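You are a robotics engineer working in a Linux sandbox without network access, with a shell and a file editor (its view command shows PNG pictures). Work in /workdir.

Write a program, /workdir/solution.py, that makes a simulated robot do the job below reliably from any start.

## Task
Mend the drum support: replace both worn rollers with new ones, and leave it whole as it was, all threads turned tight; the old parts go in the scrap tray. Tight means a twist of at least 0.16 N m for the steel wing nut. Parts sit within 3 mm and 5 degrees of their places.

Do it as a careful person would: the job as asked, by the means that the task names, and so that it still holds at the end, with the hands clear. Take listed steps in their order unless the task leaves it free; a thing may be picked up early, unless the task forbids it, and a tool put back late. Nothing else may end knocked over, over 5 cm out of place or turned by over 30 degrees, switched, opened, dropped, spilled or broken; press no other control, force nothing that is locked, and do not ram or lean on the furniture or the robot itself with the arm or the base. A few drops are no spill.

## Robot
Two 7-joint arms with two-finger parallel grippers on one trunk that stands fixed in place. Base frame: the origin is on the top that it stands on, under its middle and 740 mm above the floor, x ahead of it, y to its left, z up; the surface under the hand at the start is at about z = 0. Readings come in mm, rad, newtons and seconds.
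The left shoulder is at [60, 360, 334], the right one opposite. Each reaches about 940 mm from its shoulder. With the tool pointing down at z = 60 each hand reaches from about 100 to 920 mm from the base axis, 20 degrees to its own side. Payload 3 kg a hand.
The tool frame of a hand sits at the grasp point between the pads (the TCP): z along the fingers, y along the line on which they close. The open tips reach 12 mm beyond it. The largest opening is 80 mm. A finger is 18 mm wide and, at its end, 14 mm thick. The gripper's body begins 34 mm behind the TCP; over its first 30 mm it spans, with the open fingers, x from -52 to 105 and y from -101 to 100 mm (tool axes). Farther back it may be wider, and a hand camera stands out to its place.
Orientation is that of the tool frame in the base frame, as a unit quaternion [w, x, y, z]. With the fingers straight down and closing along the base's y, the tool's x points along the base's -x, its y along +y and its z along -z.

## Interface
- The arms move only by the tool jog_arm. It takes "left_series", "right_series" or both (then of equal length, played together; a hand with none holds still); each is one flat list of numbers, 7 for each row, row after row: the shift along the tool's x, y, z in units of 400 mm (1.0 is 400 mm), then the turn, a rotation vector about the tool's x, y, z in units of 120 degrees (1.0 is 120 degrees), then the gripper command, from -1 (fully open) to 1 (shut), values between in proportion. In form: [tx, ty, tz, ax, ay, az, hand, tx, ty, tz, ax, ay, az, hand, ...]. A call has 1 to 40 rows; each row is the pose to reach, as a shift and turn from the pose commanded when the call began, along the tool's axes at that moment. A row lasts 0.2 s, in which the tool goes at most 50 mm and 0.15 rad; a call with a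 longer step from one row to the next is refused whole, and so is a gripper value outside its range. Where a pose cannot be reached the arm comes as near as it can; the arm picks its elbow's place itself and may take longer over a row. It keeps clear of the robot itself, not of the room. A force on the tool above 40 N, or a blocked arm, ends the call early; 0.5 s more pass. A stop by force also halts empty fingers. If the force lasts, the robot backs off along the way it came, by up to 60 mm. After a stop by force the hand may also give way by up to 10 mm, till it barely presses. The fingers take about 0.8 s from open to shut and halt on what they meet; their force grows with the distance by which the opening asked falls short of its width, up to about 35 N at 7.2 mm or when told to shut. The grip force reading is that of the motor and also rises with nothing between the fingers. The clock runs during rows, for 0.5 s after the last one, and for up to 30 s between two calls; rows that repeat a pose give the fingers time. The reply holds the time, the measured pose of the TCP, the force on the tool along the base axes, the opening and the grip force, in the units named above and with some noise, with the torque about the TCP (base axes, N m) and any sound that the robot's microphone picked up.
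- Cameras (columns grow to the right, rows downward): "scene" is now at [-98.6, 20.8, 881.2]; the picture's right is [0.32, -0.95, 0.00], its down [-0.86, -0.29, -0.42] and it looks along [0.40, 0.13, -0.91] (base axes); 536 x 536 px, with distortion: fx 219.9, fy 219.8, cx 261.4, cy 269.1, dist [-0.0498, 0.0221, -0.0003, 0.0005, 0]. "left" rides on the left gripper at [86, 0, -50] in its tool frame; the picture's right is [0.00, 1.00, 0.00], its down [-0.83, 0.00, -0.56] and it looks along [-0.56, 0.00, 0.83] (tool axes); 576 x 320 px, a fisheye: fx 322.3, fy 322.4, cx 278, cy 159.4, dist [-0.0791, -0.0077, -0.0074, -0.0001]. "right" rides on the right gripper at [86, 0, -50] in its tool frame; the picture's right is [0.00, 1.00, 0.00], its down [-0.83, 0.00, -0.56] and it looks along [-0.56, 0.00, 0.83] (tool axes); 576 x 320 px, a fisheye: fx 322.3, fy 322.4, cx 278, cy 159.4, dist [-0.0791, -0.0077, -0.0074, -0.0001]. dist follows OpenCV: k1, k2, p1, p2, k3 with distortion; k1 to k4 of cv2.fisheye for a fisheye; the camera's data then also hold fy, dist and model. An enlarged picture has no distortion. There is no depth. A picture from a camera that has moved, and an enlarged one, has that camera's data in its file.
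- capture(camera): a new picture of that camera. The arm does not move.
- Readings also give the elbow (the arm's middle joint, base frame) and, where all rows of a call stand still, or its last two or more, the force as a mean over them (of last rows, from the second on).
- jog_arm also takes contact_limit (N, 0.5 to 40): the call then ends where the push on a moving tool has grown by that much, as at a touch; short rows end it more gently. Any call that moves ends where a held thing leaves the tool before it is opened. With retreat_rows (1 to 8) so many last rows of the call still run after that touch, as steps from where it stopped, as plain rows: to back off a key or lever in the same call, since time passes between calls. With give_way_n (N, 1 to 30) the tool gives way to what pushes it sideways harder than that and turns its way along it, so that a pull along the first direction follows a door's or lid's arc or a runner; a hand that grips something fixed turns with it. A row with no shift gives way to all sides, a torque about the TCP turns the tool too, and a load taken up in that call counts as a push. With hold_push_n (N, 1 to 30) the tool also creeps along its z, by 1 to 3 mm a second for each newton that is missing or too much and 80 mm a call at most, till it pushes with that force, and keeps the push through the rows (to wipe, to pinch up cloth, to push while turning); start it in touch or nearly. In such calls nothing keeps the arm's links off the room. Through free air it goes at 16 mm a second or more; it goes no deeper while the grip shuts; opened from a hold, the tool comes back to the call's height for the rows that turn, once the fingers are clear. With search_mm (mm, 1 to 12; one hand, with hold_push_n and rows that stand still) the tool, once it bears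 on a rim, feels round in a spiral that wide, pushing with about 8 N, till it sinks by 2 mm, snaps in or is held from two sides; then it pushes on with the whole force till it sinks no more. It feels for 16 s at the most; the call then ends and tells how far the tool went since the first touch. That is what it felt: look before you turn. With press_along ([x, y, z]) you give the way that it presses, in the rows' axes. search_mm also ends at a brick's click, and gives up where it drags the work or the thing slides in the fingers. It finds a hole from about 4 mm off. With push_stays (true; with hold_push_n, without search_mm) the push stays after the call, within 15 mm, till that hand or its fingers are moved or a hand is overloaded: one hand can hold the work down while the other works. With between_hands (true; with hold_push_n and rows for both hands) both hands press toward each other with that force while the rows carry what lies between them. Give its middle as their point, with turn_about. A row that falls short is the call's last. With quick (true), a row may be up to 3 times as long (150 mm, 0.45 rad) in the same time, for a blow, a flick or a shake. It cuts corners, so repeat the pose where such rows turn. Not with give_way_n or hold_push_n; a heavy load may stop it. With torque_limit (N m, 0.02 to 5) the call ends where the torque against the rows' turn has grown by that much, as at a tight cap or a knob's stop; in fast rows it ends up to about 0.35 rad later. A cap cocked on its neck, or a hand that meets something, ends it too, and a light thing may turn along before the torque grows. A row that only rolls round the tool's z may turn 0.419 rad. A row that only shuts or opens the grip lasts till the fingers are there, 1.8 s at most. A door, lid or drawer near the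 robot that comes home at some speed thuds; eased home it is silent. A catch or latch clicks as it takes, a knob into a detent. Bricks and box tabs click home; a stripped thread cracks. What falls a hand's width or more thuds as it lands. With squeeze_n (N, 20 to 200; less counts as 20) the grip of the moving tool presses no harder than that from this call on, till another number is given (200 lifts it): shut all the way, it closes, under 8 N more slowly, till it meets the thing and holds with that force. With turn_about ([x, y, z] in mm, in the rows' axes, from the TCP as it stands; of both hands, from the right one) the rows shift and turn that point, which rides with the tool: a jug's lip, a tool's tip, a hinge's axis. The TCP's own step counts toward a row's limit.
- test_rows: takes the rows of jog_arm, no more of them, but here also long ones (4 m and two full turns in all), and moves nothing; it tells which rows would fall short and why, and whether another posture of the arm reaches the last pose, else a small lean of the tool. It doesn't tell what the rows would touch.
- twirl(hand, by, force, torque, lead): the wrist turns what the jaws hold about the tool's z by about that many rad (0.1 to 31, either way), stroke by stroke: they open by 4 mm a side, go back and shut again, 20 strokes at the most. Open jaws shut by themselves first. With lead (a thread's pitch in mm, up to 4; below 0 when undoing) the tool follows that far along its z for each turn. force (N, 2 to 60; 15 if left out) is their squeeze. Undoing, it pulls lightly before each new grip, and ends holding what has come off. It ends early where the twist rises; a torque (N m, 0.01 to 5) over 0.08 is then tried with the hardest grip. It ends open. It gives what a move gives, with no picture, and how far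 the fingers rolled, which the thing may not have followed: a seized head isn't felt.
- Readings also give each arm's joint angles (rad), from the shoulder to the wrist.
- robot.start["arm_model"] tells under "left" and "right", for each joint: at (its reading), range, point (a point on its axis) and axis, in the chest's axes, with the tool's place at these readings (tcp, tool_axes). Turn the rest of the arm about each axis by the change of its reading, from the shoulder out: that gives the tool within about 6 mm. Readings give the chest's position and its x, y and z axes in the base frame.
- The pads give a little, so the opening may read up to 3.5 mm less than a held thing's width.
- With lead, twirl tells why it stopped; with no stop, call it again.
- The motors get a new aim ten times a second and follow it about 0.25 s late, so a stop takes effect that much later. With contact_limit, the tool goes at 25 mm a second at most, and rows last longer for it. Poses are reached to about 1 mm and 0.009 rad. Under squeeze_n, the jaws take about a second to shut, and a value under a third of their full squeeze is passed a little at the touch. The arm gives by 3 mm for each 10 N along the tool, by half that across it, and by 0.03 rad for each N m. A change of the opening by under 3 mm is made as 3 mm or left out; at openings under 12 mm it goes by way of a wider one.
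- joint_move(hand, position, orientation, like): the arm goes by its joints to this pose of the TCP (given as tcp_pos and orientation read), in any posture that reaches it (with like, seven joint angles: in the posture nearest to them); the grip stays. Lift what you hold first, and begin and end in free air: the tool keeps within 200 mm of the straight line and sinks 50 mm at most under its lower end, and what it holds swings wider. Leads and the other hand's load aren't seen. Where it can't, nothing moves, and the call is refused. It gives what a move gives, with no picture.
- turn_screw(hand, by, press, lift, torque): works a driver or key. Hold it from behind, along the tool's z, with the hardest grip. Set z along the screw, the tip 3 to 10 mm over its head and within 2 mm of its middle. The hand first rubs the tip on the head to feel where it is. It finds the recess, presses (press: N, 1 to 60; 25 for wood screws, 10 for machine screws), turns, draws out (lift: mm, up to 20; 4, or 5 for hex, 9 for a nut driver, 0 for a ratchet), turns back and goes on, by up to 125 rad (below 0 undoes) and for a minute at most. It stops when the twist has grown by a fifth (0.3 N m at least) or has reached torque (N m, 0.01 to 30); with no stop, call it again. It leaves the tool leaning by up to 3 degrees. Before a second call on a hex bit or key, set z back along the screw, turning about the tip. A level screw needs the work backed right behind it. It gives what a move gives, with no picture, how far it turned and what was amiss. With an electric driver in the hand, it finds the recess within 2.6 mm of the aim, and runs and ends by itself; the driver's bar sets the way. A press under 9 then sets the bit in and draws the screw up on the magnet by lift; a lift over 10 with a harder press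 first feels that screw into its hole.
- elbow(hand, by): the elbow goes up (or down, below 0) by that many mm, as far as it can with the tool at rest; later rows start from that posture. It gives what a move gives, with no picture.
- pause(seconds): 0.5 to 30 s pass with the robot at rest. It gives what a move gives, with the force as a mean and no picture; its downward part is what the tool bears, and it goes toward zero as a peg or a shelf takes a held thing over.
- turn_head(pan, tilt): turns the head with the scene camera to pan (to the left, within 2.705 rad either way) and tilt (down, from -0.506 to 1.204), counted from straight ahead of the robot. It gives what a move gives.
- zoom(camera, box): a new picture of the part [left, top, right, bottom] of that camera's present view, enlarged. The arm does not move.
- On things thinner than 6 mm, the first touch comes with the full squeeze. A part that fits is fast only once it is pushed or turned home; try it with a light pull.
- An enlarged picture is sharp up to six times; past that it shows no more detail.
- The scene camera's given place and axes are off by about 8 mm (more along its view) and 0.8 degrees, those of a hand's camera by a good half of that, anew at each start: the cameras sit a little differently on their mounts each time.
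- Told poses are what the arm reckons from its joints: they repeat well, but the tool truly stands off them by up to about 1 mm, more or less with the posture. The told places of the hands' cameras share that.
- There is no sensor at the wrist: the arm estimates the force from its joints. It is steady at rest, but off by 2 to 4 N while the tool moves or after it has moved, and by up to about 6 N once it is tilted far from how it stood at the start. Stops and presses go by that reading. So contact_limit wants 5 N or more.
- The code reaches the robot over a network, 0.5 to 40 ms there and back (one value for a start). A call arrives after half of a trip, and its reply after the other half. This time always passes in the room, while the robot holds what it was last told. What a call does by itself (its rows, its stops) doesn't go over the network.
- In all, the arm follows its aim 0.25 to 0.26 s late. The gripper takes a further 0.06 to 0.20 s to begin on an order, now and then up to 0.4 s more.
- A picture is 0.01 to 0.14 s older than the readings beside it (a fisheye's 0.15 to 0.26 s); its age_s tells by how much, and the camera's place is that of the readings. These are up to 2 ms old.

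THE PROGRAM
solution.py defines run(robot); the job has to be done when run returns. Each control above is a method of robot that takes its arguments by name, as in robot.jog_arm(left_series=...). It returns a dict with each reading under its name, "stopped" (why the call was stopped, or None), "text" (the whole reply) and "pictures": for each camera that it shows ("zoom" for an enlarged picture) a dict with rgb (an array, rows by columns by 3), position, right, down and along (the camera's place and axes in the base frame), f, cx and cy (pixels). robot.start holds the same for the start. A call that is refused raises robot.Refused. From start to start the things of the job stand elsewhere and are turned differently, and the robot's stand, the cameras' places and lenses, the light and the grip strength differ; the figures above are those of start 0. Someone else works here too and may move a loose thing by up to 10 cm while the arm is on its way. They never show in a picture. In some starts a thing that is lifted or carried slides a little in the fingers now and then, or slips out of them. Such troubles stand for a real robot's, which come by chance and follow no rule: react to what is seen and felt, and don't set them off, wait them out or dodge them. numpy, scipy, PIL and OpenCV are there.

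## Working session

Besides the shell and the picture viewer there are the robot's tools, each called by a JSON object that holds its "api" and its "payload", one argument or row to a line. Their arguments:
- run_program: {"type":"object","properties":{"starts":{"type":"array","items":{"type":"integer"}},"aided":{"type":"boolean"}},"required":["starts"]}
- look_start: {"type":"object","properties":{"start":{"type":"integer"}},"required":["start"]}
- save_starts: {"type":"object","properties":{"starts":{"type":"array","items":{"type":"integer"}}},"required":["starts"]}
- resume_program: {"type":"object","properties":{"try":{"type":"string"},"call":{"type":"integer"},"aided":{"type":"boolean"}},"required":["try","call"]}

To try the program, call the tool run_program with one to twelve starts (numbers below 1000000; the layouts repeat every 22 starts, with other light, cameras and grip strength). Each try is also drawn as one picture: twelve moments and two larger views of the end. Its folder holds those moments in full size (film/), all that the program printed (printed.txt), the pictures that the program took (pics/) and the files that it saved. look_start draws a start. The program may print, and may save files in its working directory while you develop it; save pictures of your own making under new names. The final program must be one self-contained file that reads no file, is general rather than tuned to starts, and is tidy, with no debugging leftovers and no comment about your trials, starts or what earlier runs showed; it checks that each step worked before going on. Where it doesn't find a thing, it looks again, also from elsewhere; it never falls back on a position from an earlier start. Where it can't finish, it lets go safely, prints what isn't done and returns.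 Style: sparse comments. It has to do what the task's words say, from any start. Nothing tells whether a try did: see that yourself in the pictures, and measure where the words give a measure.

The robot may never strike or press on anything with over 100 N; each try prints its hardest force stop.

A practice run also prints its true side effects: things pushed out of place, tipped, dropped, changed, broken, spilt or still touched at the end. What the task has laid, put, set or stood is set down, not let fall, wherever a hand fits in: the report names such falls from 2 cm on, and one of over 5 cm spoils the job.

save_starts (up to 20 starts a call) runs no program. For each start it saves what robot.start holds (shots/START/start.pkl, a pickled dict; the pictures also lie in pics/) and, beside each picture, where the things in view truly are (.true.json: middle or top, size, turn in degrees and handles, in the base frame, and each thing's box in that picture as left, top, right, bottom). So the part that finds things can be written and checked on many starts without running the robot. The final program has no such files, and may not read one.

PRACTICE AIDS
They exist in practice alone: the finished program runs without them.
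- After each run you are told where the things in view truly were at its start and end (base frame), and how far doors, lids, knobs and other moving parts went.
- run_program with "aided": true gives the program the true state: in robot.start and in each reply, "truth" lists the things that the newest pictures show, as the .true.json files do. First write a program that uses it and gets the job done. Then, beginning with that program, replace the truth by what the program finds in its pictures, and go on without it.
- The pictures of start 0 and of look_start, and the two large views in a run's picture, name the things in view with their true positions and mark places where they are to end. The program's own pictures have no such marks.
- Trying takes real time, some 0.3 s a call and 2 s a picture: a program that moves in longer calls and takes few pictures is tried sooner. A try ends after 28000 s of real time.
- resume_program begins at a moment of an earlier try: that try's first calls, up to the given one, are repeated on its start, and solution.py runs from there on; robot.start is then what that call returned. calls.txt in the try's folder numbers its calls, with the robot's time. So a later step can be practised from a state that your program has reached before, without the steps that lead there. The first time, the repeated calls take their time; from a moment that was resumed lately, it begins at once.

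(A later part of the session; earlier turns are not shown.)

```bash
            gap[live] = np.min([clearance(solids + self.trunk, points), clearance(solids, balls[live], 68),
                                clearance(self.trunk, balls[live], 15)], 0)
        return room, gap

    def rank(self, arm, poses, opening, ignore=(), bonus=0.0):
        """The poses that the hand can come down to, best first. Their rows may have further columns."""
        solids = self.solids(ignore)
        room, gap = self.check(arm, poses, hand_points(opening, 9), solids)
        score = np.broadcast_to(bonus, len(poses)) - 1.5 * np.abs(poses[:, 3] - arm.pose[3])
        keep = (room > 0.06) & (gap > 1.5)
        poses, room, gap, score = poses[keep], room[keep], gap[keep], score[keep]
        if not len(poses):
            return poses
        room_above, gap_above = self.check(arm, hover(poses), hand_points(np.max(opening), 25), solids)
        room = np.minimum(room, room_above)
        score = score + 3 * np.minimum(gap, 8) + 0.5 * np.minimum(gap, 30) + 0.3 * np.minimum(gap_above, 40)
        order = np.argsort(-score - 40 * np.minimum(room, 0.4))
        return poses[order][((room > 0.06) & (gap_above > 8))[order]]

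    def way_gap(self, body, stops, ignore=()):
        """The least gap of points that ride with the tool, on the way through the stops."""
        poses = np.vstack([between(a, b, 6, 0.1) for a, b in zip(stops, stops[1:])])
        return clearance(self.solids(ignore), poses[:, None, :3] + body @ tool_axes(poses).swapaxes(1, 2)).min()

    def routes(self, arm, goal):
        """Clear ways from where the hand is to the goal, short ones first."""
        body = hand_points(arm.opening, 30)
        if arm.load:
            body = np.vstack([body, arm.load_points()])
        solids = self.solids() + self.other(arm).solids()
        start = arm.pose
        room, gap = self.check(arm, np.array([start, goal]), body, solids)
        need = min(25.0, gap[room > 0].min(initial=99) - 3)

        def clear(*goals):
            stops = [start, *goals]
            poses = np.vstack([between(a, b, 25, 0.2) for a, b in zip(stops, stops[1:])])
            rooms, gaps = self.check(arm, poses, body, solids)
            tight = ~((rooms > 0.02) & (gaps > need))
            return not tight[0 if room[0] > 0.02 else min(3, len(poses) - 1):].any()

        if clear(goal):
            yield [goal]
        for spread in (0.5, 1.0, 2.0):
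            vias = start + (goal - start) * self.random.random((150, 5))
            vias += self.random.normal(size=(150, 5)) * (110, 110, 70, 0.3, 0) * spread
            vias[:, 2] = np.clip(vias[:, 2], min(start[2], goal[2]), 560)
            rooms, gaps = self.check(arm, vias, body, solids)
            vias = vias[(rooms > 0.15) & (gaps > 35)]
            for via in sorted(vias, key=lambda via: stride(start, via, 1, 0.01) + stride(via, goal, 1, 0.01))[:25]:
                if clear(via, goal):
                    yield [via, goal]
        for z in (330, 420):
            high = [at_height(start, max(z, start[2])), at_height(goal, max(z, goal[2])), goal]
            if clear(*high):
                yield high

    def travel(self, arm, poses, opening=None):
        """Bring the hand over the first of the poses that the robot can reach, and return that pose."""
        if arm.pose[2] < CRUISE - 3:
            arm.move(hover(arm.pose), step=20)
        arm.raise_elbow()
        tried = []
        for pose in poses:
            if len(tried) == 8:
                break
            if any(stride(pose, other, 15, 0.3) < 1 for other in tried):
                continue
            tried.append(pose)
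            for _, goals in zip(range(2), self.routes(arm, hover(pose))):
                if arm.in_reach([*goals, pose]):
                    arm.parked = False
                    if not arm.move(*goals, opening=opening, rest=2):
                        raise Setback(f"the {arm.name} arm was stopped on its way: {arm.stopped}")
                    arm.trim()
                    return np.array(pose)
        raise OutOfReach(f"the {arm.name} arm finds no way to its next place")

    def park(self, arm):
        """Lift the hand out of the other's way and out of the head's sight."""
        if arm.parked:
            return
        spots = self.ground[np.abs(flat_distance(self.ground, arm.chain.shoulder) - 385) < 25]
        apart = np.minimum(flat_distance(spots, self.support.centre), flat_distance(spots, self.other(arm).chain.shoulder))
        azimuth = arm.chain.azimuth(spots)
        order = np.argsort(-apart - 6 * np.minimum(spots[:, 3], 170) + 900 * np.maximum(np.abs(azimuth) - 1, 0))
        poses = np.column_stack([spots[:, :2], np.full(len(spots), 500), azimuth, np.zeros(len(spots))])
        self.travel(arm, poses[order])
        arm.parked = True

    def engage(self, arm):
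        self.park(self.other(arm))

    def bare_spots(self, outline, arms):
        """Places on the table that these arms reach and where the outline has room, best first."""
        spots = self.ground[(self.ground[:, 2] > 30) & (self.ground[:, 3] > 90)]
        reach = {arm: np.abs(flat_distance(spots, arm.chain.shoulder) - 525) < 200 for arm in self.arms}
        wanted = np.all([reach[arm] for arm in arms], 0)
        shared = np.all(list(reach.values()), 0)[wanted]
        places = spots[wanted, :3] * (1, 1, 0)
        outlines = places[:, None] + outline
        space = clearance(self.solids() + self.trunk, outlines)
        if self.leaflet:
            space = np.minimum(space, clearance([self.leaflet.solid()], outlines) - 40)
        score = 5 * np.minimum(space, 60) - flat_distance(places, self.support.centre) - 80 * shared
        chosen = []
        for i in np.argsort(-score):
            if space[i] > 22 and len(chosen) < 30 and all(flat_distance(places[i], place) > 40 for place in chosen):
                under = self.ground[flat_distance(outlines[i, :, None], self.ground).argmin(1)]
                if under[:, 2].min() > 0 and under[:, 3].min() > 45:
                    chosen.append(places[i])
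        return chosen


def stances(place, kind, yaws=None):
    """Poses of the hand in which it holds a standing part of that kind with its foot at place."""
    yaws = np.arange(-5.0, 5.0, PI / 24) if yaws is None else np.array(yaws, float)
    points = place + UP * kind.grip + heading(yaws) * (2.0 if kind.lean else 0.0)
    return np.column_stack([points, yaws, np.full(len(yaws), kind.lean)])


def outlooks(point, height, ahead):
    """Poses in which the hand's camera sees the point, best from so far ahead; and how far each is off that."""
    yaw, back, side = grid(np.arange(-5.0, 5.0, PI / 8), [0, 25, 50], [-60, -30, 0, 30, 60]).T
    places = at_height(point, height) - heading(yaw) * (ahead + back)[:, None] - heading(yaw + PI / 2) * side[:, None]
    return np.column_stack([places, yaw, 0 * yaw]), np.hypot(back, side)


def turns_of(yaws, period):
    """The yaws that equal one of those but for the period."""
    yaws = np.add.outer(wrap(np.array(yaws), period), period * np.arange(-3, 4)).ravel()
    return yaws[np.abs(yaws) < 5.2]


def righting(axis, yaw, lean, either_end):
    """The lean that brings the axis of a held part nearest to upright, and the tilt that is then left."""
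    turn = np.arctan2(-heading(yaw) @ axis, axis[2])
    if either_end:
        turn = min(turn, turn - np.sign(turn) * PI, key=lambda turn: abs(lean + turn - np.clip(lean + turn, *LEANS)))
    end = np.clip(lean + turn, *LEANS)
    return end, abs(lean + turn - end)


def rough_grips(part):
    """Ways to take a part however it lies: rows of pose, opening and merit."""
    kind, axis, points = part.kind, part.axes[:, 2], part.points()
    if kind is BAR:
        anchors = grid([0, -25, 25], [0], [15 if axis[2] > 0.3 else 8])
        yaws = np.array([part.yaw])
    else:
        anchors = grid([0], [0], [6, 15] if kind is NUT else [kind.height / 2])
        yaws = (part.yaw + FLAT if part.standing else math.atan2(axis[1], axis[0])) + np.arange(12) * PI / 12
    sweep = grid([-7, 0, 7], span(44, 1), [-4, 2, 9])
    solid, floor, rows = part.solid(), max(points[:, 2].min(), 0), []
    for yaw, lean in grid(wrap(np.concatenate([yaws, yaws + PI])), [LEANS[0], 0, 0.3, 0.6, LEANS[1]]):
        axes = tool_axes([0, 0, 0, yaw, lean])
        side = axes[:, 1]
        skew = abs(axis @ side)
        merit = -40 * righting(axis, yaw, lean, kind.round)[1] - 150 * min(skew, 0.3) - 200 * skew * (1 - skew) - 4 * abs(lean)
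        if kind is NUT:
            merit -= 20 * max(abs(math.sin(2 * math.acos(min(abs(part.axes[:, 0] @ side), 1)))) - 0.7, 0)
        for anchor, depth in [(anchor, depth) for anchor in anchors for depth in (4, 8)]:
            tcp = part.place + part.axes @ anchor - depth * axes[:, 2]
            tcp[2] = max(tcp[2], floor + 2 + 12 * math.cos(lean) + 9 * abs(math.sin(lean)))
            inside = sweep[solid(tcp + sweep @ axes.T) < 0.3, 1]
            if len(inside) > 8:
                width = np.ptp(inside) + 1
                short = 0 if kind is BAR else np.ptp(points @ side) - width
                for spare in (18, 8):
                    rows += [(*(tcp + side * (inside.min() + inside.max()) / 2), each, lean, min(width + spare, 80),
                              merit - 2 * min(short, 8) - 2 * depth - 0.1 * abs(anchor[0])) for each in turns_of([yaw], 2 * PI)]
    return np.array(rows).reshape(-1, 7)
E
cat > src/c_eyes.py <<'E'


# ---------------------------------------------------------------- looking

class Cameras:
    """Takes pictures with an arm's camera, or with the head's for None, and corrects them for how it sits."""

    def __init__(self, robot, arms):
        self.robot, self.errors, self.tables = robot, {}, {}
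        self.first = {arm: self.view(robot.start["pictures"][self.name(arm)], arm) for arm in (None, *arms)}

    @staticmethod
    def name(arm):
        return arm.name if arm else "scene"

    def view(self, picture, arm):
        view = View(picture, arm.tcp, arm.axes, arm.width) if arm else View(picture)
        colour = table_colour(view.rgb)
        if colour is None:
            colour = self.tables.get(arm, self.tables.get(None, np.zeros(3)))
        view.table = self.tables[arm] = colour
        return view.corrected(self.errors.get(arm, np.zeros(6)))

    def capture(self, arm):
        return self.view(self.robot.capture(camera=self.name(arm))["pictures"][self.name(arm)], arm)

    def enlarge(self, arm, middle, half):
        width, height = self.first[arm].rgb.shape[1::-1]
        u, v = int(np.clip(middle[0], half, width - 1 - half)), int(np.clip(middle[1], 40, height - 41))
        tall = min(half, v, height - 1 - v)
        reply = self.robot.zoom(camera=self.name(arm), box=[u - half, v - tall, u + half, v + tall])
        return self.view(reply["pictures"]["zoom"], arm)

    def zoom(self, arm, point, radius):
        """An enlarged picture of what lies within radius of the point."""
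        first = self.first[arm]
        point = first.tcp + first.tool @ arm.axes.T @ (point - arm.tcp)
        lens = first.corrected(self.errors.get(arm, np.zeros(6)))
        return self.enlarge(arm, lens.project(point), int(np.clip(radius * lens.scale(point), 48, 159)))


class Eyes:
    """Moves the cameras about and keeps the room's picture of the things up to date."""

    def __init__(self, robot, room):
        self.room, self.cameras = room, Cameras(robot, room.arms)
        self.head_views, self.hand_views, self.rollers = [], [], []

    # ---- points of view

    def overview(self):
        """Pictures from the head of all of the table that the arms reach."""
        room = self.room
        for arm in room.arms:
            room.park(arm)
        views = [self.cameras.capture(None)]
        near = np.min([flat_distance(room.ground, arm.chain.shoulder) for arm in room.arms], 0) < 850
        pixels = views[0].project(room.ground[near & (room.ground[:, 3] > 20), :3] * (1, 1, 0))
        low, size = pixels.min(0) - 8, np.ptp(pixels, axis=0) + 16
        tiles = np.ceil(size / 200)
        for tile in grid(*map(np.arange, tiles)):
            views.append(self.cameras.enlarge(None, low + (tile + 0.5) * size / tiles, int((size / tiles).max() / 2) + 8))
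        return views

    def look_round(self, arm, point, height, count, radius=None, earlier=()):
        """Pictures of the point from several sides: wide ones, or enlarged to the radius."""
        room = self.room
        room.engage(arm)
        poses, off = outlooks(point, height, 0 if radius else 45)
        lenses = poses[:, :3] + tool_axes(poses) @ (86, 0, -50)
        probes = np.broadcast_to(point + ring(9, 5, 4), (len(poses), 4, 3))
        clear = unblocked(union(*room.solids()), probes, lenses[:, None], np.arange(14, 110, 4.0)).mean(1)
        views, yaws = [], list(earlier)
        for _ in range(count):
            apart = np.min([np.full(len(poses), 2.2)] + [np.abs(wrap(poses[:, 3] - yaw)) for yaw in yaws], 0)
            try:
                room.travel(arm, room.rank(arm, poses, 80, bonus=25 * apart + 35 * clear - 0.25 * off), opening=80)
            except OutOfReach:
                break
            yaws.append(arm.pose[3])
            views.append(self.cameras.zoom(arm, point, radius) if radius else self.cameras.capture(arm))
        return views

    def look_with_either(self, point, height, count, radius=None):
        """As look_round, with the arm that is handier for it."""
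        def bother(arm):
            return abs(flat_distance(point, arm.chain.shoulder) - 480) + 150 * arm.parked
        for arm in sorted(self.room.arms, key=bother):
            views = self.look_round(arm, point, height, count, radius)
            if views:
                return views
        return []

    def lookouts(self, start):
        """Points spread over the table, the nearest to start first."""
        ground = self.room.ground
        near = np.min([flat_distance(ground, arm.chain.shoulder) for arm in self.room.arms], 0) < 720
        points = ground[near & (ground[:, 3] > 110), :3] * (1, 1, 0)
        while len(points):
            point = points[flat_distance(points, start).argmin()]
            points = points[flat_distance(points, point) > 240]
            yield point

    # ---- the things at the start

    def chart(self):
        """Find the things in the pictures so far, and name those that are missing."""
        room = self.room
        head_views = [view.corrected(self.cameras.errors.get(None, np.zeros(6))) for view in self.head_views]
        views, missing = head_views + self.hand_views, []
        room.ground = table_top(head_views)
        coarse = room.ground[:, :3] * (1, 1, 0)
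        fine = (coarse[:, None] + grid([0, 8], [0, 8], [0])).reshape(-1, 3)
        yaws = np.arange(60) * PI / 30
        score, place, yaw = locate(views, SUPPORT_SWATCHES, fine, yaws)
        room.support = Support(place, yaw)
        if score < 0.72:
            missing.append("drum support")
        score, place, yaw = locate(views, TRAY_SWATCHES, fine, yaws[:30])
        room.tray = Tray(place, yaw) if score > 0.75 else None
        if not (room.tray and self.fit_tray(views, 24)):
            missing.append("scrap tray")
        score, place, yaw = locate(views, LEAFLET_SWATCHES, coarse[(room.ground[:, 2] < 1) & (room.ground[:, 3] > 30)], yaws[30:])
        room.leaflet = Leaflet(place - 5 * heading(yaw + PI / 2), yaw) if score > 0.7 else None
        fine = fine[clearance(room.solids() + room.trunk, fine[:, None] + UP * 15) > 18]
        self.rollers = []
        for _ in range(2):
            score, place, _ = locate(views[1:] or views, ROLLER_SWATCHES, fine, [0])
            if score > 0.66:
                self.rollers.append(place)
                fine = fine[flat_distance(fine, place) > 50]
        return missing + ["new roller"] * (2 - len(self.rollers))

    def survey(self):
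        room = self.room
        self.head_views = [self.cameras.first[None]]
        self.chart()
        self.head_views = self.overview()
        missing = self.chart()
        for point in self.lookouts(room.support.centre):
            if not missing:
                break
            self.hand_views += self.look_with_either(point, 330, 2)
            missing = self.chart()
        if missing:
            raise Trouble("not to be found: " + ", ".join(missing))

    def align(self, support):
        """Turn the head's pictures so that they agree with where a hand has seen the support."""
        eye = self.head_views[0].position
        seen, true = (unit(each.centre + 60 * UP - eye) for each in (self.room.support, support))
        self.cameras.errors[None] = self.cameras.errors.get(None, np.zeros(6)) + np.r_[0, 0, 0, np.cross(seen, true)]
        before = self.room.tray, self.rollers
        if self.chart():
            self.room.tray, self.rollers = before
        self.room.support = support

    def first_look(self, arm):
        support = self.room.support
        for _ in range(3):
            views = self.look_round(arm, support.centre + 60 * UP, 300, 1, earlier=[arm.pose[3]] * (not arm.parked))
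            if views:
                places = support.centre + grid(span(64, 8), span(64, 8), [0])
                score, place, yaw = locate(views, SUPPORT_SWATCHES, places, support.yaw + span(0.1, 0.05))
                if score > 0.7:
                    return self.align(Support(place, yaw))

    def gauge(self, arm):
        """Look at both ends of the whole support, to learn where it and the hand's camera truly are.

        Returns the yaws of the wing nuts.
        """
        sights, yaws = [], {0: [], 1: []}
        for _ in range(2):
            for post, height in ((0, 185), (0, CRUISE), (1, CRUISE), (1, 185)):
                for view in self.look_round(arm, self.room.support.post(post) + 70 * UP, height, 1, 60, yaws[post]):
                    sights.append((view, post))
                    yaws[post].append(arm.pose[3])
            if all(yaws.values()):
                support, error, score = calibrate(sights, self.room.support)
                if score > 0.45:
                    break
        else:
            raise Trouble(f"the {arm.name} hand's camera does not make out the support")
        arm.support, self.cameras.errors[arm] = support, error
        nuts = []
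        for post in (0, 1):
            views = [view.corrected(error) for view, seen in sights if seen == post]
            centre = support.post(post) + UP * NUT.seat + NUT.shape.middle
            axes = match(views, NUT.shape, spin(np.arange(24) * PI / 24), centre, np.zeros((1, 3)), [0.5, 0.5, 0.5, 0.003, 0.003, 0.2])[0][1]
            nuts.append(math.atan2(axes[1, 0], axes[0, 0]))
        return nuts

    # ---- checks before and after a step

    def fit_tray(self, views, play):
        room, tray = self.room, self.room.tray
        rim = tray.centre + Tray.SHAPE.middle
        views = [view for view in views if view.shows(rim + ring(50, 0)).mean() > 0.5]
        if not views:
            return False
        view = max(views, key=lambda view: view.scale(rim) * view.shows(rim + ring(80, 0)).mean() ** 3)
        loads = [placed(arm.load.kind.shape.solid, *arm.carried(arm.pose)) for arm in room.arms if arm.load]
        score, axes, place = match([view], Tray.SHAPE, spin(tray.yaw + span(0.1, 0.025)), rim, grid(span(play, 2), span(play, 2), [0]),
                                   [4, 4, 0.3, 0.003, 0.003, 0.05], loads, pitch=1.5, tries=4, finest=1.5)[0]
        if score < 0.35:
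            return False
        room.tray = Tray(place, math.atan2(axes[1, 0], axes[0, 0]))
        return True

    def spot_tray(self, arm):
        """Find the tray again, also where it has been moved."""
        room = self.room
        view = self.cameras.capture(arm)
        if not self.fit_tray([view], 16):
            places = room.tray.centre + grid(span(136, 8), span(136, 8), [0])
            score, place, yaw = locate([view], TRAY_SWATCHES, places, np.arange(30) * PI / 30)
            if score < 0.6:
                raise Setback("the scrap tray is not to be seen")
            room.tray = Tray(place, yaw)
            self.fit_tray([view], 16)

    def is_bare(self, arm, points):
        """Whether nothing lies on the table at the points, as far as the hand's camera sees them."""
        view = self.cameras.capture(arm)
        solids = self.room.solids() + [placed(arm.load.kind.shape.solid, *arm.carried(arm.pose))]
        seen = view.shows(points, [lambda points, solid=solid: solid(points) - 4 for solid in solids])
        return (sample(tint(view, "table"), view.project(points))[seen] < 0.3).sum() < 3 + 0.1 * seen.sum()

    def spot(self, arm, part, play):
        """Find a standing part again within play of its place."""
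        kind, solids = part.kind, self.room.solids([part])
        view = self.cameras.zoom(arm, part.centre, kind.reach + play + 8)
        yaws = [0] if kind.round else span(0.12, 0.02) if kind is BAR else span(PI / 2, 0.12)
        score, axes, place = match([view], kind.shape, spin(part.yaw + np.array(yaws)), part.centre,
                                   grid(span(play, 1.5), span(play, 1.5), [0]), [4, 4, 0.2, 0.003, 0.003, 0.1], solids)[0]
        if self.credit([view], kind, score, axes, place, solids) < 1:
            return False
        part.stand(at_height(place, part.place[2]), part.yaw + wrap(math.atan2(axes[1, 0], axes[0, 0]) - part.yaw, PI))
        return True

    def held(self, arm):
        """See how a standing part sits in the jaws, in case it has slid."""
        kind, frame = arm.load.kind, spin(arm.pose[3])
        place, axes = arm.carried(arm.pose)
        centre = place + axes @ kind.shape.middle
        view = self.cameras.zoom(arm, centre, min(kind.reach + 14, 60))
        turns = rotation(np.outer(span(0.3, 0.1), frame[:, 1])) @ axes
        score, seen_axes, seen = match([view], kind.shape, turns, centre, grid(span(10, 1), span(2, 1), span(10, 1)) @ frame.T,
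                                       [3, 1.5, 3, 0.01, 0.1, 0.03], pitch=0.6, frame=frame, finest=0.6, tries=4)[0]
        if score < 0.3:
            raise Setback(f"the {kind.name} does not sit in the jaws as it should")
        shift = frame @ ((seen - place) @ frame * (1, 0, 1))
        # One picture tells little along its line of sight, or along the bar.
        unsure = frame[:, 0] if kind is BAR else unit(centre - view.position)
        shift -= unsure * np.clip(0.7 * (shift @ unsure), -1.5, 1.5)
        pitch = Rotation.from_matrix(seen_axes @ axes.T).as_rotvec() @ frame[:, 1]
        arm.load.place, arm.load.axes = place + shift, rotation(frame[:, 1] * pitch * (abs(pitch) > 0.025)) @ axes
        arm.attach(arm.load)

    def whole(self, arm):
        """Whether both ends of the support look as they should, with black rollers."""
        support, stack = arm.support, stack_shape()
        for post in (0, 1):
            views = self.look_round(arm, support.post(post) + 70 * UP, CRUISE, 1, 60)
            axes = spin(support.yaw + PI * (1 - post))
            _, score = fit_edges(lambda shift: [(view, stack, axes, support.post(post) + shift) for view in views], [1, 1, 1], (2, 1.5, 1.2))
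            others = self.room.solids([part for part in self.room.mounted() if part.kind is NEW])
            if score < 0.35 or tinted(views, NEW, axes, support.post(post) + UP * NEW.seat, others) < 0.4:
                return False
        return True

    # ---- finding a part that has gone astray

    @staticmethod
    def credit(views, kind, score, axes, place, solids):
        """How believable a match is by its edges, its tint and its footing; 1 is enough."""
        points = place + kind.shape.points @ axes.T
        gap = min(points[:, 2].min(), clearance([*solids], points))
        share = tinted(views, kind, axes, place, solids) / (0.15 if kind is NUT else 0.4)
        return (score - 0.02 * max(abs(gap) - 4, 0)) * min(share, 1) / (0.35 if kind is NUT else 0.4)

    def others(self, part):
        """The points of known things that might pass for the part."""
        room = self.room
        things = [other for other in room.resting([part]) if other.kind is part.kind] + [room.leaflet]
        return [thing.points() for thing in things if thing]

    def examine(self, views, part, centre, play, pitch):
        """The likeliest way in which the part lies within play of centre: credit, axes and place."""
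        kind, solids = part.kind, self.room.solids([part])
        if kind is BAR:
            centre, yaw, slope = lie_of_bar(views, centre, self.others(part))
            angles = grid(yaw + span(0.03, 0.03), span(0.05, 0.05) - slope, np.arange(20) * PI / 10)
            turns = Rotation.from_euler("ZYX", angles).as_matrix()
            shifts = grid(span(16, 4), span(9, 3), span(12, 3)) @ spin(yaw).T
        else:
            turns = any_turns(kind)
            shifts = grid(span(play, 2 * pitch), span(play, 2 * pitch), span(min(play, 12), 2 * pitch))
        results = match(views, kind.shape, turns, centre, shifts, [5, 5, 5, 0.3, 0.3, 0.3], solids, pitch, 6, finest=min(pitch, 1.5))
        return max(((self.credit(views, kind, *result, solids), *result[1:]) for result in results), key=lambda result: result[0])

    def guesses(self, views, part):
        """Where the views may show the part, likeliest first."""
        room, kind = self.room, part.kind
        solids = room.solids([part]) + room.trunk
        places = (room.ground[:, None, :3] * (1, 1, 0) + grid([0, 5.3, 10.7], [0, 5.3, 10.7], [20 if kind.lean else 10])).reshape(-1, 3)
        places = places[clearance(solids, places[:, None]) > 4]
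        above = room.support.centre + grid(span(140, 5), span(65, 5) + 17, np.arange(28, 115, 7)) @ spin(room.support.yaw).T
        footing = clearance(solids, above[:, None] - UP * places[0, 2] * np.array([0, 1])[:, None])
        on_post = np.min([flat_distance(above, room.support.post(i)) for i in (0, 1)], 0) < 4
        places = np.vstack([places, above[on_post | (np.abs(footing) < 5)]])
        results = []
        for vote, place in suspects(views, kind, places, self.others(part), solids)[:2 if kind is BAR else 7]:
            if all(np.linalg.norm(place - centre) > kind.reach for credit, centre in results if credit > 0.9):
                showing = [view for view in views if kind is BAR or view.shows(place[None], solids, start=14)[0]]
                if showing:
                    credit, axes, found = self.examine(showing, part, place, *((28, 2.0) if kind.lean else (15, 1.5)))
                    results.append((credit * vote / 0.8, found + axes @ kind.shape.middle if credit > 0.6 else place))
        return [centre for credit, centre in sorted(results, key=lambda result: -result[0])]

    def inspect(self, part, centre, play):
        """Look closely for the part near centre, and take its pose if it is there."""
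        room, kind = self.room, part.kind
        radius = None if kind is BAR else kind.reach + play + 8
        views = self.look_with_either(centre, max(CRUISE, centre[2] + 55) + 30 * (kind is BAR), 3, radius)
        if not views:
            return False
        credit, axes, place = self.examine(views, part, centre, play, 1.5 if kind.reach > 25 else 1.0)
        if credit < 1:
            return False
        part.lay(place, axes)
        part.lost, part.post = False, None
        if part.standing:
            floors = [z for z in (0, PLATE_TOP, Tray.FLOOR * room.tray.holds(part.place)) if abs(part.place[2] - z) < 3]
            part.stand(at_height(part.place, floors[-1] if floors else part.place[2]), part.yaw)
            for post in [0.5] if kind is BAR else [0, 1]:
                if flat_distance(part.place, room.support.post(post)) < 4 and PLATE_TOP + 5 < part.place[2] < STUD_TOP - 3:
                    part.post = post
        return True

    def searches(self, start):
        yield self.look_with_either(start, 200, 3)
        yield self.overview()[1:]
        for point in self.lookouts(start):
            yield self.look_with_either(point, 200, 3)

    def find(self, part):
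        """Search round the place where the part was last known, and then all over the table."""
        part.lost, tried = True, []
        for views in self.searches(at_height(part.place, 20)):
            guesses = self.guesses(views, part) if views else []
            for centre in [centre for centre in guesses if sum(np.linalg.norm(centre - old) < 12 for old in tried) < 2][:3]:
                tried.append(centre)
                if self.inspect(part, centre, 12):
                    return
        raise Trouble(f"the {part.kind.name} is not to be found")
E
```

```text
(no output)
```

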